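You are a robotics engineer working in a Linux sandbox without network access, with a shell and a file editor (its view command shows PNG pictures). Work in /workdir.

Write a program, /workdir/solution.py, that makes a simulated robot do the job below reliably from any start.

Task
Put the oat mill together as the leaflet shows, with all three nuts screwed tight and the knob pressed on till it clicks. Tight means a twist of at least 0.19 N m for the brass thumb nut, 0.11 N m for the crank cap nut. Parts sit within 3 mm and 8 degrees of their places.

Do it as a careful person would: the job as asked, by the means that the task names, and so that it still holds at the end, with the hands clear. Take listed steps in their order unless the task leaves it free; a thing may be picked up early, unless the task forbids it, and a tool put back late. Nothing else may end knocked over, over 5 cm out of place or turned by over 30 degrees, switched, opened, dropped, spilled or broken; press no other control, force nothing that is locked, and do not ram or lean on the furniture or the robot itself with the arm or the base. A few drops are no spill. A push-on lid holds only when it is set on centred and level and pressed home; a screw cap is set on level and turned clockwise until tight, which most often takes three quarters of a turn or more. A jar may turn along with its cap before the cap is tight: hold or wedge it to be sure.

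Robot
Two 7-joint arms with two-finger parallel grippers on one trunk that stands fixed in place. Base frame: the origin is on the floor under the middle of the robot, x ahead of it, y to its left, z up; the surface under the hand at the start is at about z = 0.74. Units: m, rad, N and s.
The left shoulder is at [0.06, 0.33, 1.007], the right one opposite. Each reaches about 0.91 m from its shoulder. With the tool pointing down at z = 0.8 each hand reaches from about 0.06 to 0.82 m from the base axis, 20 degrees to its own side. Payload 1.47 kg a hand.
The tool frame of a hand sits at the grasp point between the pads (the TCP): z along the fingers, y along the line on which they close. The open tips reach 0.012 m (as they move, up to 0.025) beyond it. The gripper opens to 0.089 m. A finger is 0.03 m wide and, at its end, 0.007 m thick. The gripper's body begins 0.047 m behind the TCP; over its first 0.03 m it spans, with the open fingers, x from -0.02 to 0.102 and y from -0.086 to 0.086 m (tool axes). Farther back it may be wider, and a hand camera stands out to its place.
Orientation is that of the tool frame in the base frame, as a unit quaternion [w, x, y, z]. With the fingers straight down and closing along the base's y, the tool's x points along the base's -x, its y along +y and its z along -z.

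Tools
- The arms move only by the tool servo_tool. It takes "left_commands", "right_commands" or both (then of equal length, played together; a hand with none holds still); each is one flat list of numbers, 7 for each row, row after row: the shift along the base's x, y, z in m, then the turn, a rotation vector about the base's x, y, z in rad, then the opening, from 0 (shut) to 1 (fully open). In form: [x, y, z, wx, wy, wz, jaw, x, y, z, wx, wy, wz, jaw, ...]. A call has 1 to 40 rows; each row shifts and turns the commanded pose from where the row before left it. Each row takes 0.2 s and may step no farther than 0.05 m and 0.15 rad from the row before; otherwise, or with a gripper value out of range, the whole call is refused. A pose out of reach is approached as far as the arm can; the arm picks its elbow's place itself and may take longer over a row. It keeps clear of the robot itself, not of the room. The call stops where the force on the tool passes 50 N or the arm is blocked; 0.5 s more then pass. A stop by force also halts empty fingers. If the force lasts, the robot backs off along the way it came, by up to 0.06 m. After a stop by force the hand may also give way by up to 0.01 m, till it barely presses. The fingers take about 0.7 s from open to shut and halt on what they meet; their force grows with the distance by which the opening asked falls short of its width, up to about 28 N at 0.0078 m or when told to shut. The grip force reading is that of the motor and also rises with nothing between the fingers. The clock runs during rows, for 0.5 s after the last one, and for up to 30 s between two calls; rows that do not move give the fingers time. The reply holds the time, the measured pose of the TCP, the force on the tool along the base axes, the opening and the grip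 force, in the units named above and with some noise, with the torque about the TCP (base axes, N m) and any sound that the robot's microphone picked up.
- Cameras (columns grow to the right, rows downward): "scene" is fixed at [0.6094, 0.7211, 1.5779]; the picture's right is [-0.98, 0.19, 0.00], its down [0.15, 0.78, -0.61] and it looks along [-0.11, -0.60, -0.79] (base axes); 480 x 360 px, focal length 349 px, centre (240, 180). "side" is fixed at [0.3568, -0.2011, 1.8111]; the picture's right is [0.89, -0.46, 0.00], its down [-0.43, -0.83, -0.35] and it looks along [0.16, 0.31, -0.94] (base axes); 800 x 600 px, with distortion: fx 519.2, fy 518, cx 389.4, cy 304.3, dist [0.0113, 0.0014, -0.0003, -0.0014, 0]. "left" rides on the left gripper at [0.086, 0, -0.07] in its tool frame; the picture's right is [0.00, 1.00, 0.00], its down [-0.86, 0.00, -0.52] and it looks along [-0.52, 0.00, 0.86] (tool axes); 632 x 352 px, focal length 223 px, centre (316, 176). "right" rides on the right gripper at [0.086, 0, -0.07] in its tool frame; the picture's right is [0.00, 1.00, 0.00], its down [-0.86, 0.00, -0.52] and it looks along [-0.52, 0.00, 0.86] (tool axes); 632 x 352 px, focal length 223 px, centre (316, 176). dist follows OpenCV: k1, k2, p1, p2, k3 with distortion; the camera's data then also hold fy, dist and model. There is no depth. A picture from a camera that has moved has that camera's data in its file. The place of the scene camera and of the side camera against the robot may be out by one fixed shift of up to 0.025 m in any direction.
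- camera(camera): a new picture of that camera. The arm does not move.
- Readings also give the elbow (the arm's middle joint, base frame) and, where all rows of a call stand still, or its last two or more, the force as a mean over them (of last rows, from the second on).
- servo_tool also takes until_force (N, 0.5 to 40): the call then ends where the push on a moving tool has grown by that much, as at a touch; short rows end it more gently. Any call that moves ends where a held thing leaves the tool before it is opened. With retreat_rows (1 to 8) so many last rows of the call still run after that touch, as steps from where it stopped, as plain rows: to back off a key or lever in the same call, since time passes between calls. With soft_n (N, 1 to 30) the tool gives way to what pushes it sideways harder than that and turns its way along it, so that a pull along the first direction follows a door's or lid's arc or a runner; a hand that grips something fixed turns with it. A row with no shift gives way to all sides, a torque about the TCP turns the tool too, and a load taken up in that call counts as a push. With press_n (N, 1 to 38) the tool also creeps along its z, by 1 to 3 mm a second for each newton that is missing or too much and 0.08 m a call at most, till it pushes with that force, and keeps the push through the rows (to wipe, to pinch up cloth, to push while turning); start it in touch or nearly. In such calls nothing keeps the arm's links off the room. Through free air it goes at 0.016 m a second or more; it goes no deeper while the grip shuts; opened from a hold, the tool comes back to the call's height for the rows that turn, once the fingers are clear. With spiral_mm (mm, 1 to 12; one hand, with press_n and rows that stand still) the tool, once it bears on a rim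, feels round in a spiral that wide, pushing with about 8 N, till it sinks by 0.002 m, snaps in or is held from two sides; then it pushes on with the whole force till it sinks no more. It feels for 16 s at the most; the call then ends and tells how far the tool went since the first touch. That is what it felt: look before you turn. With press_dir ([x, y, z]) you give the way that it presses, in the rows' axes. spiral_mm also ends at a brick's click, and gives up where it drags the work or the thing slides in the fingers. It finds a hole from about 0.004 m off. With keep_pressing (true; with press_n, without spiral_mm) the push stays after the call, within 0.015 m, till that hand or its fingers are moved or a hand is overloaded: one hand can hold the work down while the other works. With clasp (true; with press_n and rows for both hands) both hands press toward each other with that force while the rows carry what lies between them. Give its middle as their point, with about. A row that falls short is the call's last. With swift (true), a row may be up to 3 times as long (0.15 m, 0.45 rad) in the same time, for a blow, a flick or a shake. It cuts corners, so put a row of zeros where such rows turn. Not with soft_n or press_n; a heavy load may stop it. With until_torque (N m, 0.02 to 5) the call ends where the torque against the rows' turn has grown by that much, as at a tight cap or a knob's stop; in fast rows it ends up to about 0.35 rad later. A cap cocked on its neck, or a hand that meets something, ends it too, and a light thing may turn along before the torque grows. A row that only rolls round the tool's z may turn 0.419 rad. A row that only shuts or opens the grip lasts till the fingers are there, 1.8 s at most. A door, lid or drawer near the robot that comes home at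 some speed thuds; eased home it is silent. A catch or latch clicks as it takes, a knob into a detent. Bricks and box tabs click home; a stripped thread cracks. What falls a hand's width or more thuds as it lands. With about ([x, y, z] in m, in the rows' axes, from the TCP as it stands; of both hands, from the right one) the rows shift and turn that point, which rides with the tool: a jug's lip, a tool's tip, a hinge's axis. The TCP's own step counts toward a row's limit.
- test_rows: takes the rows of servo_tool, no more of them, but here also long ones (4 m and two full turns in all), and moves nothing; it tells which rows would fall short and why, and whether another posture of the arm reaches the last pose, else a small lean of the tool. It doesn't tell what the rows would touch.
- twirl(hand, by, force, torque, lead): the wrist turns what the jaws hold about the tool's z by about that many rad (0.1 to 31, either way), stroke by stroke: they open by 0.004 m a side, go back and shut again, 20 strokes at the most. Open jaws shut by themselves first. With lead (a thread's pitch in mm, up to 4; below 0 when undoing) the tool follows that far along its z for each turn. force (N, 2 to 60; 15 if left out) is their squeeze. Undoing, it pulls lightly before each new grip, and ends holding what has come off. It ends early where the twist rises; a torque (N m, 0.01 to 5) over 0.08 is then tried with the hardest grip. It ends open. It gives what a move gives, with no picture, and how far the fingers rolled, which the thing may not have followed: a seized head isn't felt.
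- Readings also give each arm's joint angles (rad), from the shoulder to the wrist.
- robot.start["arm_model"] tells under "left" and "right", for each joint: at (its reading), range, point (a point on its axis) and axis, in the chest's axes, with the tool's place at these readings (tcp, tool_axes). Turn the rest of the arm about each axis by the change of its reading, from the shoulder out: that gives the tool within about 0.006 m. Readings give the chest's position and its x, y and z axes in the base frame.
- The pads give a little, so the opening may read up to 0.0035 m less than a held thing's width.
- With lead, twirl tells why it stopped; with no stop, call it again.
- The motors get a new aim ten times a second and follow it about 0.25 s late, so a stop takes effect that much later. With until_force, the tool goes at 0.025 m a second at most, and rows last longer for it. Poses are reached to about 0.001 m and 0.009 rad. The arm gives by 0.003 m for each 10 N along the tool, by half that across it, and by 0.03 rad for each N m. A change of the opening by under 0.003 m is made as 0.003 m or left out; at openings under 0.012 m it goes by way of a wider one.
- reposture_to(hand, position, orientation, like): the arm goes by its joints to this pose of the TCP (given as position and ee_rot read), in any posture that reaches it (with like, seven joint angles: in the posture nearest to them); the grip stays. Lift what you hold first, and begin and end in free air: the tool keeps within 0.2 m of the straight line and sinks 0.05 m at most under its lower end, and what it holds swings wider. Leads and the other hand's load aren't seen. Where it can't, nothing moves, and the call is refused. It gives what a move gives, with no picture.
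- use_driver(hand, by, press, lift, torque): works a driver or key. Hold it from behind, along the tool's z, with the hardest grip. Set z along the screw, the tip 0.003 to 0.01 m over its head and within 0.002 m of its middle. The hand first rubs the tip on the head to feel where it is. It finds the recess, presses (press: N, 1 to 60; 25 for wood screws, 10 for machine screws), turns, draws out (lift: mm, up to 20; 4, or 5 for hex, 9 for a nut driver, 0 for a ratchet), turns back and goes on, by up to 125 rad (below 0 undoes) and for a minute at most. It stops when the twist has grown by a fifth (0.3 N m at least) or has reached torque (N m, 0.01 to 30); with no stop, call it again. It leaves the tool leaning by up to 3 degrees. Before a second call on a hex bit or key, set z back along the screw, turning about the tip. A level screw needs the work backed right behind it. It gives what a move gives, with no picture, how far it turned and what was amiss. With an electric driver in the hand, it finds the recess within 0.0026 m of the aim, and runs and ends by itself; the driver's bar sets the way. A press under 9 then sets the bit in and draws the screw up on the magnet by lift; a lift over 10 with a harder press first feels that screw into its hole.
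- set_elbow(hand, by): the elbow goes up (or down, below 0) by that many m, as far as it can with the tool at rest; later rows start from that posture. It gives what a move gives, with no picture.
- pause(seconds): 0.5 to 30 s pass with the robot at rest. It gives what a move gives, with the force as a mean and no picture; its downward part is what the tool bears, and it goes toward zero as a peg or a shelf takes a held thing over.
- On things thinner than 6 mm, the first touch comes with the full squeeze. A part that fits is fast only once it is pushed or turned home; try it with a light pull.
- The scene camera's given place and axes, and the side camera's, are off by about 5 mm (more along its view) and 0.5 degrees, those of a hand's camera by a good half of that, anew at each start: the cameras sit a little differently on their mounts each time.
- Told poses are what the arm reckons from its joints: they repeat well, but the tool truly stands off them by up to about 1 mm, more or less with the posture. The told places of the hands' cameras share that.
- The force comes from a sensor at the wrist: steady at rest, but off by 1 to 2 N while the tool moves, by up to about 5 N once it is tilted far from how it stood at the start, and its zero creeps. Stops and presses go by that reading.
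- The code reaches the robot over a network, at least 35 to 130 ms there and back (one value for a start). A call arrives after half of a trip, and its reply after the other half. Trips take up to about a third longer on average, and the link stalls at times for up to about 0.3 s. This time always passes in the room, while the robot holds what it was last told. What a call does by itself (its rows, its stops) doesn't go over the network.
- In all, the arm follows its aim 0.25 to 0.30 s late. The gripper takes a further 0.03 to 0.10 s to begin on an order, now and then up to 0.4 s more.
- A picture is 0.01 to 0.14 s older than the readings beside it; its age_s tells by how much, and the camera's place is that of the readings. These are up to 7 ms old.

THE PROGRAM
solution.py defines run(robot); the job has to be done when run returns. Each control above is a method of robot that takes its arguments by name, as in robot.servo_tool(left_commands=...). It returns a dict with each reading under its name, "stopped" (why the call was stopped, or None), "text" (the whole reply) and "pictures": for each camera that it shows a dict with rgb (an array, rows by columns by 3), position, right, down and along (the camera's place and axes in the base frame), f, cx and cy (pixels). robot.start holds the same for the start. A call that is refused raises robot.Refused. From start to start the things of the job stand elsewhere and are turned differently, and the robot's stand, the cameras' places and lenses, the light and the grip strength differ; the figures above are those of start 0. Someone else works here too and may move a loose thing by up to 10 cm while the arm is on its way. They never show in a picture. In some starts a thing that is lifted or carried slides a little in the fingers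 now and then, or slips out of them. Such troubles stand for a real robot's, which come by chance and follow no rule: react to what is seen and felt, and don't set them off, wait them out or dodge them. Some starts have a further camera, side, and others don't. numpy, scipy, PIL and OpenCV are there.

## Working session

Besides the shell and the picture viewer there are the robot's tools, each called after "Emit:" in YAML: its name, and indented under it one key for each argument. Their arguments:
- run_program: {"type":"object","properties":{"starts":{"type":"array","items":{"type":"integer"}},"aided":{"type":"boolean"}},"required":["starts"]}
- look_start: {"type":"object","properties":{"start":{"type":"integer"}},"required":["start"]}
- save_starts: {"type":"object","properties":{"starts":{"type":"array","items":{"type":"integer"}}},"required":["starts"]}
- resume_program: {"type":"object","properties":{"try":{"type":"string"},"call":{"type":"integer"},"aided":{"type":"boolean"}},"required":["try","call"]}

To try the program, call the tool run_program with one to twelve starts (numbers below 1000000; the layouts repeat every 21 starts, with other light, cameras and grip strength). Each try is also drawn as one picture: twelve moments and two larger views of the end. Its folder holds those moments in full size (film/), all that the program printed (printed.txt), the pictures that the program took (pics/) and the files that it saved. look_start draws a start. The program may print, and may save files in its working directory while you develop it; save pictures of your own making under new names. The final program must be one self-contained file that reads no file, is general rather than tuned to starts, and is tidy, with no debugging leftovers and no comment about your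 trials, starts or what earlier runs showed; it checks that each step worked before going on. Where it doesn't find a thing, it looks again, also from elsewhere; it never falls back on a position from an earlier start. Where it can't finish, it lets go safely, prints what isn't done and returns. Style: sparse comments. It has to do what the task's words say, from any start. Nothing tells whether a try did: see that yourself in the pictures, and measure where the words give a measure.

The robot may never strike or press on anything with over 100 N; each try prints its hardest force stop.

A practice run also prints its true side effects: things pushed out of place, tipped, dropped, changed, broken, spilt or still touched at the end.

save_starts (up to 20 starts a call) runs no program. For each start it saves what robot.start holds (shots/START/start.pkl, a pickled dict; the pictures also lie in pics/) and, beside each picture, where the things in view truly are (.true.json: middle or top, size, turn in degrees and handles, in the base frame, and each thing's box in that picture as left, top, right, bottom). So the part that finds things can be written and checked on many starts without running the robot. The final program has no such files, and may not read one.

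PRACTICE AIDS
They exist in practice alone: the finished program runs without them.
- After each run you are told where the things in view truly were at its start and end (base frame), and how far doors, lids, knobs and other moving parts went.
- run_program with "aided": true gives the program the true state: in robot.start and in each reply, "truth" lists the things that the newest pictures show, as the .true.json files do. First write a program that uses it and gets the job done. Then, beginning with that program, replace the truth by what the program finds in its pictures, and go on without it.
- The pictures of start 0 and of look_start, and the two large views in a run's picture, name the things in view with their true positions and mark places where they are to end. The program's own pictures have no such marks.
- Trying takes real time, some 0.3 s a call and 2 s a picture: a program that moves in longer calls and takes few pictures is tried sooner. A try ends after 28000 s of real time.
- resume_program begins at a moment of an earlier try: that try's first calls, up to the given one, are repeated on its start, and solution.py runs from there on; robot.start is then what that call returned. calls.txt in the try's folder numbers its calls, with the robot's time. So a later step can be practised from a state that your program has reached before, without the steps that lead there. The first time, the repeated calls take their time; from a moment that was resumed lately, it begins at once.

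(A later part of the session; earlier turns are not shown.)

```bash
cd /workdir; cat src/30_view.py src/35_calibrate.py src/40_kin.py src/41_arm.py
```

```text
# Pictures

class Camera:
    """A hand camera: where it is said to sit on the tool, and how it truly sits against that."""

    def __init__(self):
        self.mounts = []
        self.error = np.eye(4)
        self.table_shade = np.float32([-0.03, 5.1, -0.17])

    @property
    def mount(self):
        T = np.mean(self.mounts[:40], axis=0)
        return frame(T[:3, 3], rot(rotvec(T)))


def told_pose(picture):
    R = np.c_[picture["right"], picture["down"], picture["along"]]
    return frame(picture["position"], rot(rotvec(R)))


def pixels(picture, pose, points):
    lens = np.array([[picture["f"], 0, picture["cx"] - 0.5], [0, picture["f"], picture["cy"] - 0.5], [0, 0, 1]]) @ pose[:3, :3].T
    local = lens @ np.reshape(points, (-1, 3)).T - lens @ pose[:3, 3:]
    return np.where(local[2] > 1e-3, local[:2] / np.maximum(local[2], 1e-3), -1e3).T.reshape(np.shape(points)[:-1] + (2,))


def sample(image, at, method=cv2.INTER_LINEAR):
    if at.ndim == 2:
        return sample(image, at[None], method)[0] if len(at) else np.zeros((0,) + image.shape[2:])
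    return cv2.remap(image, np.ascontiguousarray(at, np.float32), None, method)


class View:
    def __init__(self, picture, camera, width, load=()):
        self.picture, self.camera, self.width, self.load = picture, camera, width, load
        self.rgb = np.ascontiguousarray(picture["rgb"], np.uint8)
        self.told = told_pose(picture)
        self.tool = self.told @ inv(camera.mount)
        self.hand = hand_boxes(width)[:9] + np.array([[-1, 0, -1], [1, 0, 1]]) * MM

    @property
    def pose(self):
        return self.told @ self.camera.error

    @property
    def eye(self):
        return self.pose[:3, 3]

    def smooth(self):
        return cv2.GaussianBlur(np.float32(self.rgb), (0, 0), 0.7)

    def grain(self):
        """Edge direction at each pixel as a doubled angle, near unit length where the edge is clear."""
        gx, gy = (cv2.Scharr(self.smooth, -1, *d, scale=1 / 32) for d in ((1, 0), (0, 1)))
        xx, yy, xy = dot(gx, gx), dot(gy, gy), dot(gx, gy)
        energy = 0.5 * (xx + yy) + 0.5 * cv2.dilate(xx + yy, np.ones((3, 3))) + 20
        return np.dstack([xx - yy, 2 * xy]) / energy[..., None]

    def soft_grain(self):
        return cv2.GaussianBlur(self.grain, (0, 0), 1.2)

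    def free(self):
        """Mask of the pixels that the fingers leave free."""
        height, width = self.rgb.shape[:2]
        shown = self.shows(self.eye + self.rays(np.mgrid[2:width:4, 2:height:4].T.reshape(-1, 2)))
        return cv2.resize(np.uint8(shown).reshape(len(range(2, height, 4)), -1), (width, height))

    def from_tool(self):
        view = copy.copy(self)
        view.told, view.tool, view.load = self.camera.mount, np.eye(4), ()
        return view

    def pixels(self, points):
        return pixels(self.picture, self.pose, points)

    def rays(self, at):
        centre = self.picture["cx"] - 0.5, self.picture["cy"] - 0.5
        return unit(np.c_[at - centre, np.full(len(at), self.picture["f"])]) @ self.pose[:3, :3].T

    def shows(self, points):
        at = self.pixels(points)
        inside = ((at > 3) & (at < np.array(self.rgb.shape[1::-1]) - 4)).all(1)
        to_tool = inv(self.tool)
        local = apply(to_tool, points)
        near, far = ray_spans(local, unit(apply(to_tool, self.eye) - local), self.hand)
        return inside & ~(far > np.maximum(near, 0)).any(1)

    def edges(self, shape, T, others=()):
        """The shape's edges in this picture: points, pixels, normals, and pixel shift per point shift."""
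        pose = self.pose
        points, tangents = shape.edges(apply(inv(T), pose[:3, 3]))
        points, tangents = apply(T, points), tangents @ T[:3, :3].T
        seen = self.shows(points)
        for other in (*others, *self.load):
            back = inv(other.pose)
            seen &= ~other.shape.hides(apply(back, points), apply(back, pose[:3, 3]))
        across = np.cross(unit(points - pose[:3, 3]), tangents)
        seen &= norm(across) > 0.25
        points, across = points[seen], across[seen]
        normals = across @ pose[:3, :2]
        depth = (points - pose[:3, 3]) @ pose[:3, 2]
        return points, self.pixels(points), unit(normals), across * (self.picture["f"] / depth / norm(normals))[:, None]

    def offsets(self, at, normals, reach):
        """How far along each normal the likeliest edge in the picture lies, and how clear it is."""
        steps = np.arange(-np.ceil(reach) - 1.5, np.ceil(reach) + 1.6, 0.5)
        line = at[:, None] + steps[:, None] * normals[:, None]
        colours = sample(self.smooth, line, cv2.INTER_CUBIC)
        slope = norm(colours[:, 2:] - colours[:, :-2])
        before, here, after = slope[:, :-2], slope[:, 1:-1], slope[:, 2:]
        clear = dot(sample(self.grain, line[:, 2:-2]), doubled(normals)[:, None]).clip(0) * (here >= before) * (here > after)
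        best = np.argmax(clear * here ** 0.3 * np.exp(-(steps[2:-2] / reach) ** 2), axis=1)
        pick = np.arange(len(at)), best
        fine = 0.25 * (after - before)[pick] / np.maximum((2 * here - before - after)[pick], 1e-6)
        return steps[2:-2][best] + fine.clip(-0.25, 0.25), clear[pick] ** 2


def doubled(normals):
    x, y = normals.T
    return np.c_[x * x - y * y, 2 * x * y]


class Thing:
    def __init__(self, shape, pose):
        self.shape, self.pose = shape, pose

    @property
    def centre(self):
        return apply(self.pose, self.shape.centre)

    @property
    def skin(self):
        return apply(self.pose, self.shape.skin)


def agreement(shape, T, views, others=()):
    """Share of the shape's edges that the pictures bear out; its outline counts for more than its creases."""
    found, count = 0, 20
    for view in views:
        _, at, normals, _ = view.edges(shape, T, others)
        if len(at):
            beyond = normals @ cv2.convexHull(np.ascontiguousarray(at, np.float32))[:, 0].T - dot(normals, at)[:, None]
            weights = np.where(np.minimum(beyond.max(1), -beyond.min(1)) < 0.7, 3, 1)
            found += weights @ dot(sample(view.grain, at), doubled(normals))
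            count += weights.sum()
    return found / count


def leeway(shift, turn, axes=np.eye(3)):
    """Stiffness of a pose that is known within shift (mm) and turn (degrees) along the given axes."""
    R = np.kron(np.eye(2), axes[:3, :3])
    return R @ np.diag(np.r_[np.ones(3) * shift * MM, np.ones(3) * turn * DEG] ** -2) @ R.T


def refine(shape, T, views, stiffness=leeway(10, 20), reaches=(4, 3, 2, 1.5, 1, 1), others=(), anchor=None, pivot=None):
    """Slides the pose until the shape's edges lie on those of the pictures."""
    anchor = T if anchor is None else anchor
    pivot = shape.centre if pivot is None else pivot
    for reach in reaches:
        centre = apply(T, pivot)
        rows = [np.zeros((0, 8))]
        for view in views:
            points, at, normals, gain = view.edges(shape, T, others)
            if len(points):
                rows.append(np.column_stack([gain, np.cross(points - centre, gain), *view.offsets(at, normals, reach)]))
        rows = np.concatenate(rows)
        J, offsets, clear = rows[:, :6], rows[:, 6], rows[:, 7]
        strayed = np.r_[centre - apply(anchor, pivot), rotvec(T @ inv(anchor))]
        step, scale = np.zeros(6), reach
        for _ in range(4):
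            weighted = J.T * (clear / reach / (1 + ((offsets - J @ step) / scale) ** 2) ** 2)
            step = np.linalg.solve(weighted @ J + stiffness, weighted @ offsets - stiffness @ strayed)
            scale = max(0.7 * scale, 0.6)
        T = shifted(turned(T, step[3:], centre), step[:3])
    return T


def features(view):
    """Directions in the camera's frame and unit descriptors of the picture's marked spots."""
    sift = cv2.SIFT_create(1500, contrastThreshold=0.015, enable_precise_upscale=True)
    keys, descriptors = sift.detectAndCompute(cv2.cvtColor(view.rgb, cv2.COLOR_RGB2GRAY), cv2.erode(view.free, np.ones((13, 13))))
    if not keys:
        return np.zeros((0, 3)), np.zeros((0, 128), np.float32)
    return view.rays(np.array([key.pt for key in keys])) @ view.pose[:3, :3], unit(np.sqrt(descriptors))


def matches(views, found, slack):
    """Pairs of features that look alike and whose rays miss each other by less than slack pixels."""
    pairs, rays = [], []
    for i, j in itertools.combinations([k for k, entry in enumerate(found) if len(entry[0]) > 2], 2):
        a, b = views[i].pose, views[j].pose
        if norm((b - a)[:3, 3]) < 0.02:
            continue
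        u, v = found[i][0] @ a[:3, :3].T, found[j][0] @ b[:3, :3].T
        miss = np.float32(unit(np.cross((b - a)[:3, 3], u))) @ np.float32(v.T)
        alike = np.where(abs(miss) < slack / views[i].picture["f"], found[i][1] @ found[j][1].T, 0)
        rows, best = np.arange(len(u)), alike.argmax(1)
        first, mutual = alike[rows, best], alike.argmax(0)[best] == rows
        alike[rows, best] = 0
        good = mutual & (first > 0.88) & (1 - first < 0.6 * (1 - alike.max(1)))
        pairs += [(i, j)] * good.sum()
        rays.append(np.stack([found[i][0][good], found[j][0][best[good]]], 1))
    return np.array(pairs), np.concatenate(rays)


def calibrate(views):
    """Finds how the camera truly sits, from the open fingers and from shared features; returns those as points."""
    camera, told = views[0].camera, np.array([view.told for view in views])
    found = [features(view) for view in views]
    blend = View(dict(views[0].picture, rgb=np.mean([view.rgb for view in views], 0)), camera, FULL_OPENING).from_tool()
    outline, tangents = finger_outline(FULL_OPENING)

    def error(x):
        return frame(x[:3] * MM, rot(x[3:] * DEG))

    def sights(x):
        T = (told @ error(x))[pairs]
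        return T[:, 0, :3, 3], T[:, 1, :3, 3], *np.einsum("nkij,nkj->kni", T[..., :3, :3], rays)

    def misses(x):
        a, b, u, v = sights(x)
        first, second = np.cross(b - a, u), np.cross(b - a, v)
        return views[0].picture["f"] * dot(first, v) / np.hypot(norm(first), norm(second))

    def residuals(x):
        return np.r_[misses(x), np.tile(dot(pixels(blend.picture, blend.told @ error(x), outline) - seen, normals), weight)]

    x = np.zeros(6)
    for slack, scale, weight in ((12, 1.5, 0), (6, 3, 40), (3, 0.5, 40), (2, 0.25, 40)):
        pairs, rays = matches(views, found, slack)
        if len(pairs) < 100:
            raise Trouble("the pictures have too little in common")
        at = blend.pixels(outline)
        normals = unit(blend.pixels(outline + MM * tangents) - at) @ [[0, 1], [-1, 0]]
        seen = at + normals * blend.offsets(at, normals, slack)[0][:, None]
        x = least_squares(residuals, x, loss="cauchy", f_scale=scale, x_scale=[1, 1, 1, 0.1, 0.1, 0.1]).x
        camera.error = error(x)
    a, b, u, v = sights(x)
    normal = np.cross(u, v)
    depth = dot(np.cross(b - a, v), normal) / np.maximum(dot(normal, normal), 1e-9)
    return (a + depth[:, None] * u)[(abs(misses(x)) < 0.4) & (norm(normal) > 0.2) & (depth > 0.05)]


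# Arms

class Kinematics:
    """Closed-form postures of one arm with its elbow up, worked out from the robot's own arm model."""

    def __init__(self, model, chest):
        T, points, axes = np.eye(4), [], []
        for point, axis, angle in zip(model["point"], model["axis"], model["at"]):
            points.append(apply(T, point))
            axes.append(T[:3, :3] @ axis)
            T = T @ turned(np.eye(4), -angle * unit(np.array(axis)), np.array(point))
        self.signs = np.sign(np.sum(axes, axis=1))
        self.limits = np.array(model["range"])
        self.shoulder = points[0] + chest
        self.upper, self.fore = points[3] - points[0], points[4] - points[3]
        self.hand = apply(T, model["tcp"]) - points[4]
        self.mount = np.round(T[:3, :3] @ np.array(model["tool_axes"]).T)

    def solve(self, T, swivel=0.0):
        """Joint angles for the tool poses T, and the reach that is left over."""
        R, z = T[:, :3, :3], T[:, :3, 2]
        heel = T[:, :3, 3] - self.hand[2] * z - self.shoulder
        a, b = norm(self.upper), norm(self.fore)
        straight = np.arccos(self.upper @ self.fore / (a * b))
        along = unit(heel * [1, 1, 0]) - 0.5 * EZ
        for _ in range(5):
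            wrist = heel + self.hand[0] * unit(along - dot(along, z)[:, None] * z)
            span, out = norm(wrist), unit(wrist)
            elbow = straight + np.arccos(np.clip((span ** 2 - a * a - b * b) / (2 * a * b), -1, 1))
            bend = rot(elbow[:, None] * EY)
            local = unit(self.upper + bend @ self.fore)
            side = unit(np.cross(EZ, out))
            side = side * np.cos(swivel) + np.cross(out, side) * np.sin(swivel)
            shoulder = (np.stack([out, side, np.cross(out, side)], 2)
                        @ np.stack([local, EY + 0 * local, np.cross(local, EY)], 1))
            along = (shoulder @ bend)[:, :, 2]
        first = self.euler(shoulder)
        flip = abs(first[:, 2]) > np.pi / 2
        first[flip] = wrap(first[flip] * [1, -1, 1] + [np.pi, 0, np.pi])
        last = self.euler((shoulder @ bend).transpose(0, 2, 1) @ R @ self.mount.T)
        return np.c_[first, elbow, last] * self.signs, a + b - span

    def tool(self, joints):
        R = list(itertools.accumulate((rot(q[:, None] * axis) for q, axis in zip((joints * self.signs).T, [EZ, EY] * 4)), np.matmul))
        return frame(self.shoulder + R[2] @ self.upper + R[3] @ self.fore + R[5] @ self.hand, R[6] @ self.mount)

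    @staticmethod
    def euler(R):
        return np.c_[bearing(R[:, :, 2]), lean(R), np.arctan2(R[:, 2, 1], -R[:, 2, 0])]


SWIVEL = -0.25
PARKING = (0.3, 0.04, 0.08)


def upright_tool(p, yaw):
    """Tool pointing down, with its camera standing out toward the bearing yaw."""
    return frame(p, spin(yaw + np.pi)[..., :3, :3] @ DOWN)


class Arm:
    def __init__(self, robot, side):
        self.robot, self.side = robot, side
        self.sign = 1 if side == "left" else -1
        self.kinematics = Kinematics(robot.start["arm_model"][side], np.array(robot.start["chest position"]))
        self.shoulder = self.kinematics.shoulder
        self.parking = upright_tool(self.shoulder + PARKING, 0)
        self.camera = Camera()
        self.jaw = FULL_OPENING
        self.held = self.grip = self.lost = None
        self.steadying = False
        self.heard = ""
        self.read(robot.start)
        self.aim = self.pose

    def read(self, reply):
        def value(name):
            return reply[f"{self.side}_{name}"]

        self.pose = frame(value("position"), Rotation.from_quat(np.roll(value("ee_rot"), -1)).as_matrix())
        self.width = value("width")
        self.heard += str(reply.get("heard") or "")

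    def call(self, control, **arguments):
        """Works one of the robot's controls and returns why it stopped short, if it did."""
        try:
            reply = getattr(self.robot, control)(**arguments)
        except self.robot.Refused as refusal:
            raise Trouble(f"the robot refused a move ({refusal})") from refusal
        self.read(reply)
        stopped = reply["stopped"] or ""
        if self.held and ("left the tool" in stopped or self.width < self.grip.width / 3):
            self.lost, self.held, self.aim = self.load, None, self.pose
            raise Trouble(f"the {self.lost.shape.name} slipped out of the fingers")
        return stopped

    @property
    def load(self):
        return Thing(self.held.shape, self.pose @ self.held.pose)

    def boxes(self):
        boxes = hand_boxes(self.width)
        return np.r_[boxes, [[self.held.skin.min(0), self.held.skin.max(0)]]] if self.held else boxes

    def skin(self):
        grids = [np.stack(np.meshgrid(*np.linspace(low, high, 6).T), -1).reshape(-1, 3) for low, high in self.boxes()]
        return apply(self.pose, np.concatenate(grids))

    def posture(self, T):
        return self.kinematics.solve(T[None], SWIVEL)[0][0]

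    def strain(self, Ts):
        """How awkward each tool pose is for the arm; infinite where it is out of reach."""
        q, spare = self.kinematics.solve(Ts, SWIVEL)
        low, high = self.kinematics.limits.T
        room = np.min(np.c_[q - low, high - q, q[:, 5], 2.25 - abs(q[:, 4])], axis=1)
        cost = (1 - spare / 0.02).clip(0) + (1 - room / 0.6).clip(0) + (np.pi - lean(Ts)) ** 2
        to_other = apply_all(Ts, np.array([0 * EZ, -0.25 * EZ])) - (self.shoulder * [1, -1, 1] + PARKING)
        return np.where((spare > 2 * MM) & (room > 0.2) & (norm(to_other[..., :2]).min(1) > 0.2), cost, np.inf)

    def reaches(self, Ts):
        return np.isfinite(self.strain(Ts))

    def drawn_in(self, T):
        """T, or the nearest pose within reach on the way from it to the shoulder."""
        inward = unit((self.shoulder - T[:3, 3]) * [1, 1, 0])
        Ts = shifted(T, np.arange(0, 0.2, 0.01)[:, None] * inward)
        return Ts[np.argmax(self.reaches(Ts))]

    def sweep(self, A, B):
        """The tool's poses while the joints go evenly from A to B."""
        a, b = self.posture(A), self.posture(B)
        return self.kinematics.tool(np.linspace(a, b, 3 + int(norm((A - B)[:3, 3]) / 0.02 + abs(a - b).max() / 0.12)))

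    def follow(self, poses, **options):
        """Moves through the poses and returns why the arm stopped short, if it did."""
        poses = np.concatenate([self.aim[None], poses])
        steps = np.c_[np.diff(poses[:, :3, 3], axis=0), rotvec(poses[1:] @ inv(poses[:-1]))]
        rows = np.c_[steps, np.full(len(steps), self.jaw / FULL_OPENING)]
        for first in range(0, len(rows), 40):
            stopped = self.call("servo_tool", **{f"{self.side}_commands": rows[first:first + 40].ravel().tolist()}, **options)
            if stopped:
                break
        if "row's line" in stopped:
            way = unit((poses[-1] - poses[0])[:3, 3])
            self.aim = shifted(self.aim, way * dot(way, (self.pose - self.aim)[:3, 3]))
        else:
            self.aim = self.pose if stopped or "press_n" in options else poses[-1]
        return stopped

    def move(self, T, step=0.025, rest=1, **options):
        return self.follow([*line(self.aim, T, step), *[T] * rest], **options)

    def rest(self, rows=3, **options):
        return self.follow([self.aim] * rows, **options)

    def open(self, width):
        self.jaw = min(width, FULL_OPENING)
        if abs(self.jaw - self.width) > 1.5 * MM:
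            self.rest()

    def reposture(self, T):
        quaternion = np.roll(Rotation.from_matrix(T[:3, :3]).as_quat(), 1)
        stopped = self.call("reposture_to", hand=self.side, position=T[:3, 3].tolist(), orientation=quaternion.tolist(),
                            like=self.posture(T).tolist())
        self.aim = self.pose if stopped else T
        return stopped

    def look(self):
        picture = self.robot.camera(camera=self.side)["pictures"][self.side]
        self.camera.mounts.append(inv(self.pose) @ told_pose(picture))
        return View(picture, self.camera, self.width, [self.load] if self.held else ())
```

```bash
cd /workdir; cat src/50_bench.py src/60_find.py
```

```text
# The bench and what stands on it

TABLE_HEIGHT = 0.74
MIDDLE_OF_REACH = (0.55, 0)


def lattice(low, high, cell):
    """Level points in rows along x and columns along y."""
    x, y = np.mgrid[low[0]:high[0]:cell, low[1]:high[1]:cell]
    return np.dstack([x, y, 0 * x])


def is_red(rgb):
    r, g, b = np.moveaxis(np.float32(rgb), -1, 0)
    return np.float32((r > 1.45 * g + 5) & (g < 1.25 * b + 5))


def spot_base(pictures):
    """Roughly where the red base stands, or None."""
    points = lattice((0.25, -0.6), (0.95, 0.6), 0.004) + (TABLE_HEIGHT + 0.03) * EZ
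    red = sum(is_red(sample(np.uint8(picture["rgb"]), pixels(picture, told_pose(picture), points))) for picture in pictures)
    red = cv2.GaussianBlur(red, (0, 0), 10)
    return points.reshape(-1, 3)[red.argmax()] if red.max() > 0.4 else None


def vote(views, maps, points):
    """Mean at the points of one map for each picture."""
    total = sum(sample(np.float32(np.dstack([values * view.free, view.free])), view.pixels(points)) for view, values in zip(views, maps))
    return total[..., 0] / (total[..., 1] + 0.1)


def largest(mask):
    labels, count = ndimage.label(ndimage.binary_opening(mask, iterations=2))
    if not count:
        raise Trouble("the bench is not in the pictures")
    return labels == np.bincount(labels.ravel())[1:].argmax() + 1


def find_base(views, near, height):
    points = lattice(near - 0.25, near + 0.25, 0.002) + (height + 19 * MM) * EZ
    red = points[largest(vote(views, [is_red(view.smooth) for view in views], points) > 0.5)]
    along = np.linalg.eigh(np.cov(red.T))[1][:, 2]
    pose = frame(np.r_[red.mean(0)[:2], height], spin(bearing(-along * np.sign(along[1]))))
    return Thing(BASE, refine(BASE, pose, views, leeway((10, 10, 2), (0.01, 0.01, 5))))


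def find_board(views, base):
    spots = apply(base.pose, lattice((-0.12, -0.12), (0.12, 0.12), 0.004).reshape(-1, 3))
    _, pose = max(scan(BOARD, spin(np.arange(-6, 7) * DEG) @ base.pose, spots + BOARD.centre, views[::2]), key=lambda entry: entry[0])
    pose = refine(BOARD, pose, views, leeway((5, 5, 0.1), (0.01, 0.01, 1)))
    ways = [[Thing(shape, T @ frame((x * MM, y * MM, 0))) for shape, x, y in FIXTURES] for T in (pose, pose @ spin(np.pi))]
    return Thing(BOARD, pose), max(ways, key=lambda things: sum(agreement(thing.shape, thing.pose, views) for thing in things))


def find_leaflet(points, table):
    """The leaflet on its stand, from the feature points that lie over the table."""
    slope = np.arctan2(*CARD.box[1, :2])
    ways = heading(np.arange(0, 360, 0.5) * DEG)
    feet = ways @ points.T - (points[:, 2] - table) * np.tan(slope)
    counts = np.array([np.histogram(row, 1000, (-2, 2))[0] for row in feet])
    best, foot = np.unravel_index(ndimage.uniform_filter1d(counts, 2, axis=1).argmax(), counts.shape)
    on_card = abs(feet[best] - (foot * 0.004 - 2)) < 0.004
    if on_card.sum() < 150:
        return []
    back, across = ways[best], np.cross(ways[best], EZ)
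    middle = np.median(feet[best, on_card]) * back + np.percentile(points[on_card] @ across, [0.5, 99.5]).mean() * across
    return [Thing(CARD, frame(middle + table * EZ, np.c_[back, EZ, across]))]


class Bench:
    def __init__(self, views, cloud, near):
        counts, levels = np.histogram(cloud[:, 2], 80, (TABLE_HEIGHT - 0.04, TABLE_HEIGHT + 0.04))
        peaks = levels[np.argsort(-counts * (counts == ndimage.maximum_filter1d(counts, 7)))[:3]]
        self.base = max((find_base(views, near, height) for height in peaks), key=lambda base: agreement(BASE, base.pose, views))
        self.board, self.fixtures = find_board(views, self.base)
        self.table = self.board.pose[2, 3] + BOARD.box[0, 2]
        self.loose, self.fitted = [], []

        local = lattice((-1, -0.5), (1, 0.6), 0.005) + BOARD.box[0, 2] * EZ
        points = apply(self.board.pose, local)
        self.extent = BOARD.box[:, :2] * 1.25
        tints = [self.tints(view) for view in views]
        green = vote(views, [norm(tint[..., ::2]) < 0.06 for tint in tints], points) > 0.5
        floor = vote(views, [tint @ [1, -0.1, -1] for tint in tints], points)
        top = local[largest(green | self.on_board(points, 0.01))]
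        self.extent = np.array([top.min(0), top.max(0)])[:, :2]
        self.leaflet = find_leaflet(cloud[self.on_table(cloud) & (cloud[:, 2] > self.table + 0.03)], self.table)
        self.scenery = np.concatenate([apply(self.board.pose, BOARD.creases), *self.walls(local[..., 0], floor)])

    def walls(self, across, floor):
        """A side of the table counts as walled unless the wooden floor shows beyond it."""
        for edge in self.extent[:, 0]:
            beyond = floor[(abs(across - 1.15 * edge) < 0.05) & (floor != 0)]
            if 4 * (beyond > 0.06).sum() <= len(beyond):
                wall = np.roll(lattice((-0.6, 0), (0.5, 0.6), 0.02), 1, -1).reshape(-1, 3)
                forearm_room = 0.06 * (wall[:, 2:] > 0.25)
                yield apply(self.board.pose, wall + (edge - np.sign(edge) * forearm_room) * EX)

    def tints(self, view):
        """Redness, brightness and blueness of each pixel, as logarithms and against the table round the board."""
        points = apply(self.board.pose, lattice(BOARD.box[0] - 0.1, BOARD.box[1] + 0.1, 0.005))
        at = view.pixels(points[self.on_table(points) & ~self.on_board(points, 0.015)])
        shades = np.log(view.smooth + 8)
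        shades[..., ::2] -= shades[..., 1:2]
        table = sample(shades, at)[sample(view.free, at) > 0]
        if len(table) > 500:
            view.camera.table_shade = np.median(table, axis=0)
        return shades - view.camera.table_shade

    def on_table(self, points, rim=0.0):
        local = (points - self.board.pose[:3, 3]) @ self.board.pose[:3, :2]
        return ((local > self.extent[0] - rim) & (local < self.extent[1] + rim)).all(-1)

    def on_board(self, points, rim=0.0):
        local = abs((points - self.board.pose[:3, 3]) @ self.board.pose[:3, :2])
        return (local[..., 0] < BOARD.box[1, 0] + rim) & (local[..., 1] < BOARD.box[1, 1] + rim)

    def ground(self, points, rim=0.0):
        return self.table - BOARD.box[0, 2] * self.on_board(points, rim)

    def levelled(self, shape, T):
        """The pose set square on the ground, if it is nearly so and nothing can be propping the shape up."""
        if shape in REVERSIBLE and lean(T) > np.pi / 2:
            T = reversed_pose(shape, T)
        flat = turned(T, swing(T[:3, 2], EZ), apply(T, shape.centre))
        foot = apply(flat, shape.creases[shape.creases[:, 2] < MM])
        level = np.median(self.ground(foot))
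        if lean(T) > min(12 * DEG, 3 * MM / shape.box[1, 0]) or abs(flat[2, 3] - level) > 3 * MM or shape in (CRANK, AXLE):
            return T
        return shifted(flat, (level - flat[2, 3]) * EZ)

    def is_taken(self, thing):
        """Whether a known part fills much of the same room."""
        for other in self.loose:
            local = apply(inv(other.pose), thing.skin)
            if ((local > other.shape.box[0] - MM) & (local < other.shape.box[1] + MM)).all(1).mean() > 0.35:
                return True
        return False

    def free_spots(self, radius, count):
        """Level places with room round them, as near to the mill as may be."""
        spots = apply(self.board.pose, lattice(*self.extent, 0.01).reshape(-1, 3))
        level = self.on_board(spots, -radius) | ~self.on_board(spots, radius + 0.02)
        spots = spots[level & self.on_table(spots, -radius - 0.04)]
        spots[:, 2] = self.ground(spots)
        points = self.obstacles()
        room = cKDTree(points[points[:, 2] > self.table + 0.011, :2]).query(spots[:, :2])[0] - radius
        merits = np.minimum(room, 0.05) - 0.12 * norm(spots - apply(self.base.pose, -0.12 * EY)) - (room < 0.012)
        for _ in range(count):
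            spot = spots[merits.argmax()]
            merits[norm(spots - spot) < 0.12] -= 0.5
            yield spot

    def things(self, without=None):
        return [thing for thing in (self.base, *self.fixtures, *self.leaflet, *self.fitted, *self.loose) if thing is not without]

    def around(self, thing, distance=0.06):
        return [other for other in self.things(thing) if norm(other.skin - thing.centre).min() < distance + thing.shape.radius]

    def obstacles(self, without=None):
        return np.concatenate([self.scenery] + [thing.skin for thing in self.things(without)])

    def gaps(self, Ts, boxes, points, enough):
        """Clearance of the boxes at each pose; the ground is known well and needs half as much."""
        corners = apply_all(Ts, box_corners(boxes))
        gaps = np.minimum(2 * (corners[..., 2] - self.ground(corners, MM)).min(1), enough)
        above = gaps > 0
        gaps[above] = np.minimum(gaps[above], box_gaps(Ts[above], boxes, points, enough))
        return gaps


# Finding parts

CELL = 3 * MM

Look = collections.namedtuple("Look", "tints edges filled")
LOOKS = {DECK: Look((0.18, 0.01, -0.17), 0.49, 0.75),
         BRIDGE: Look((0.19, -0.01, -0.18), 0.58, 0.7),
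         NUT: Look((0.27, -0.35, -0.75), 0.52, 1),
         KNOB: Look((0.36, -0.63, -0.18), 0.6, 0.95),
         RING: Look((0.11, -0.82, 0.04), 0.58, 0.95),
         CAP: Look((0.14, -0.88, 0.03), 0.75, 1),
         POST: Look((0.16, -1.01, -0.03), 0.68, 0.9),
         CUP: Look((0.12, -0.12, -0.04), 0.46, 0.55),
         SIEVE: Look((0.07, -0.31, 0.07), 0.44, 0.85),
         AXLE: Look((0.13, -0.03, -0.05), 0.41, 0.65),
         CRANK: Look((0.08, -0.16, 0.06), 0.39, 0.8),
         CONE: Look((0.07, 0.08, 0.06), 0.4, 0.55),
         HOPPER: Look((0.05, 0.04, 0.04), 0.29, 0.3)}
ROUNDS = ((2, 0.9), (4, 0.9), (9, 0.85), (24, 0.65))


def clearness(shape, T, views, others=()):
    return agreement(shape, T, views, others) / LOOKS[shape].edges


def likeness(shape, tints):
    usual = np.array(LOOKS[shape].tints)
    return 1 / (1 + norm((tints - usual) / ([0.1, 0.3, 0.1] + 0.25 * abs(usual))) ** 4)


def scan(shape, turns, spots, views, ground=None):
    """For each turn of the shape, its best match with the pictures when its middle is at one of the spots."""
    middle = spots.mean(0)
    for R in turns:
        T = frame(middle, R) @ frame(-shape.centre)
        shifts = spots - middle
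        if ground:
            low = apply(T, shape.hull)
            low = low[low[:, 2] < low[:, 2].min() + 0.01]
            shifts[:, 2] = (ground(low + shifts[:, None]) - low[:, 2]).max(1)
            lift = shifts[:, 2].mean() * EZ
            T, shifts = shifted(T, lift), shifts - lift
        total, count = np.zeros(len(spots)), 10
        for view in views:
            points, _, normals, _ = view.edges(shape, T)
            if len(points):
                every = slice(None, None, 1 + len(points) // 70)
                grain = sample(view.soft_grain, view.pixels(points[every] + shifts[:, None]))
                total += grain.reshape(len(spots), -1) @ doubled(normals[every]).ravel()
                count += grain.shape[1]
        yield total.max() / count, shifted(T, shifts[total.argmax()])


def oddness(bench, view):
    """How far each pixel's colour is from that of the bare board or table behind it, and where that can be told."""
    height, width = view.free.shape
    rays = view.rays(np.mgrid[:width, :height].T.reshape(-1, 2)).reshape(height, width, 3)
    behind = view.eye + rays * ((bench.board.pose[2, 3] - view.eye[2]) / np.minimum(rays[..., 2:], -1e-3))
    known = bench.on_table(behind, -0.01) & (view.free > 0) & (rays[..., 2] < -0.4)
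    level = known.copy()
    for card in bench.leaflet:
        at = view.pixels(card.skin)
        at = at[(abs(at) < 900).all(1)]
        if len(at):
            level &= cv2.fillConvexPoly(np.ones_like(view.free), cv2.convexHull(np.int32(at)), 0) > 0
    tints = bench.tints(view) * np.float32([12, 3.5, 10])
    odd = np.ones((height, width), np.float32)
    known &= level | (tints[..., 1] < -0.7)
    for part in (level & bench.on_board(behind), level & ~bench.on_board(behind)):
        if part.sum() < 2000:
            known &= ~part
            continue
        bare = np.median(tints[part], axis=0)
        for tolerance in (1.5, 0.6):
            weight = np.float32(part * (np.exp(-(norm(tints - bare) / tolerance) ** 2) + 1e-3))[..., None]
            blend = cv2.blur(cv2.blur(np.dstack([tints * weight, weight]), (71, 71)), (71, 71))
            bare = blend[..., :3] / np.maximum(blend[..., 3:], 1e-9)
        odd[part] = norm(tints - bare)[part]
    return np.dstack([np.minimum(cv2.blur(odd, (3, 3)), 1), np.float32(known)])


@functools.lru_cache(None)
def attitudes(shape):
    """Turns in which the shape may rest: about upright, lying or upside down, and propped up."""
    step = min(0.35, 7 * MM / shape.radius)
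    if shape.long:
        rolls, pitches = np.arange(-180, 180, 22.5) * DEG, (0, 14 * DEG) if shape is CRANK else (0,)
        angles = itertools.product(spread(0, shape.period, 0.7 * step), pitches, rolls)
    else:
        tilts = np.array([0, 87]) * DEG if shape is AXLE else np.linspace(0, np.pi, 1 + 2 * round(np.pi / 2 / step))
        angles = [(yaw, tilt, 0) for tilt in tilts for yaw in spread(0, 2 * np.pi, step / (np.sin(tilt) + 1e-6))]
    turns = Rotation.from_euler("ZYX", list(angles)).as_matrix()
    turns = turns[lean(turns) < (91 if shape in REVERSIBLE else 181) * DEG]
    kinds = np.where(lean(turns) < 32 * DEG, 0, np.where(abs(wrap(lean(turns), np.pi / 2)) < 15 * DEG, 1, 2))
    return [turns[kinds == kind] for kind in np.unique(kinds)]


def best_views(views, point, count):
    """The nearest pictures of the point, from different sides."""
    views = [view for view in views if view.shows(point + 0.012 * np.r_[np.eye(3), -np.eye(3)]).all()]
    ways = np.array([view.eye - point for view in views]).reshape(-1, 3)
    costs, chosen = norm(ways), []
    for _ in range(min(count, len(views))):
        k = costs.argmin()
        chosen.append(views[k])
        costs *= 1 + np.exp(-(norm(unit(ways) - unit(ways[k])) / 0.3) ** 2)
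        costs[k] = np.inf
    return chosen


def best_spin(shape, T, views, others=()):
    """The pose turned about the part's own axis so that its lugs or flats match best."""
    if shape.long or not shape.period:
        return T
    return max(T @ spin(np.arange(0, shape.period, 4 * DEG)), key=lambda option: agreement(shape, option, views, others))


class Search:
    """Looks for parts where the pictures show something of their colour that no known thing explains."""

    def __init__(self, bench, views):
        self.bench, self.views = bench, views
        self.odd = [oddness(bench, view) for view in views]
        self.tints = [bench.tints(view) for view in views]
        self.spots = lattice((0.15, -0.75), (1, 0.75), CELL)
        self.spots[..., 2] = bench.ground(self.spots)
        self.layers = [self.probe(self.spots + height * MM * EZ) for height in (7, 18)]
        self.tried = {}

    def probe(self, points):
        """How much the points stand out in all pictures that show them, their colour, and how far to trust that."""
        at = [view.pixels(points) for view in self.views]
        odd, known = np.moveaxis(list(map(sample, self.odd, at)), -1, 0)
        known = known + 1e-6
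        tints = sum(sample(image, where) * weight[..., None] for image, where, weight in zip(self.tints, at, known))
        count = known.sum(0)
        return count / (known / (odd + 0.05)).sum(0), tints / count[..., None], count / (count + 2)

    def unexplained(self, rim):
        mask = np.ones(self.spots.shape[:2], np.uint8)
        for thing in self.bench.things():
            if thing.shape is not PEG:
                cells = np.int32((thing.skin - self.spots[0, 0])[:, 1::-1] / CELL + 0.5)
                cv2.fillConvexPoly(mask, cv2.convexHull(np.ascontiguousarray(cells)), 0)
        return ndimage.distance_transform_edt(mask) * CELL > rim

    def strangers(self):
        """Points that cover the bulky things which are no part of the mill."""
        filled, _, trust = self.layers[1]
        bulky = ndimage.binary_opening((filled * trust > 0.65) & self.unexplained(0.02), iterations=11)
        return thin_out(np.concatenate([self.spots[bulky] + height * EZ for height in (0.015, 0.04)]), 0.01)

    def rate(self, shape, T, views, others):
        """About one where the pictures show the shape at this pose."""
        filled, _, trust = self.probe(apply(T, shape.hull - MM * unit(shape.hull - shape.centre)))
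        filled = np.percentile(filled[trust > 0.3], 20) if (trust > 0.3).any() else 0
        colour = likeness(shape, np.median(self.probe(apply(T, shape.bulk))[1], axis=0))
        return clearness(shape, T, views, others) * min(1, filled / LOOKS[shape].filled) * min(1, 0.45 + colour)

    def match(self, shape, turns, spots):
        middle = spots.mean(0)
        views = best_views(self.views, middle + 0.015 * EZ, 10)
        if len(views) < 2:
            return 0, None
        others = self.bench.around(Thing(shape, frame(middle)), 0.08)
        guesses = []
        for _, T in sorted(scan(shape, turns, spots, views[:4], self.bench.ground), key=lambda entry: -entry[0]):
            if len(guesses) < 2 + len(turns) ** 0.35 and all(norm(apply(T - other, shape.hull)).max() > 9 * MM for other in guesses):
                guesses.append(T)
        fits = [refine(shape, T, views, leeway((6, 6, 2), 10), (3, 2, 1.5, 1), others) for T in guesses]
        T = best_spin(shape, max(fits, key=lambda T: self.rate(shape, T, views, others)), views, others)
        T = refine(shape, T, views, leeway(2, 5), (1.5, 1), others)
        return self.rate(shape, T, views, others), T

    def leads(self, shape):
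        """Kinds of attitude and spots at which to try the shape, the likeliest first."""
        promise = np.max([filled * trust * likeness(shape, tints) for filled, tints, trust in self.layers], axis=0)
        promise = cv2.GaussianBlur(promise * self.unexplained(3 * MM), (0, 0), 0.6 * shape.box[1, 1] / CELL)
        if shape.long or shape is AXLE:
            offsets = lattice([-shape.radius] * 2, [shape.radius] * 2, CELL)
            bars = [np.float32((abs(offsets @ way) < CELL) & (norm(offsets) < shape.radius)) for way in heading(circle(20) / 2)]
            promise = np.max([cv2.filter2D(promise, -1, bar / bar.sum()) for bar in bars], axis=0)
        leads = [(0, 0, self.bench.fixtures[0].pose[None, :3, 3])] if shape is AXLE else []
        for rank in range(1, 15):
            distance = norm(self.spots - self.spots.reshape(-1, 3)[promise.argmax()])
            promise[distance < 12 * MM + 0.5 * shape.radius] = 0
            leads += [(rank * (1, 1.5, 4.5)[kind], kind, self.spots[distance < (16 if kind else 12) * MM + 0.3 * shape.radius])
                      for kind in range(len(attitudes(shape)))]
        return [lead[1:] for lead in sorted(leads, key=lambda lead: lead[0])]

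    def find(self, shapes, rounds):
        """Adds those of the shapes that can be found to the bench's loose things, the plain cases first."""
        missing = sorted(shapes, key=list(LOOKS).index)
        for tries, least in rounds:
            for shape in list(missing):
                best = (least, None)
                for kind, spots in self.leads(shape)[:tries]:
                    key = shape, kind, spots.tobytes()
                    if key not in self.tried:
                        self.tried[key] = self.match(shape, attitudes(shape)[kind], spots)
                    if self.tried[key][0] > best[0] and not self.bench.is_taken(Thing(shape, self.tried[key][1])):
                        best = self.tried[key]
                    if best[0] > 0.9:
                        break
                if best[1] is not None:
                    self.bench.loose.append(Thing(shape, self.bench.levelled(shape, best[1])))
                    missing.remove(shape)
```

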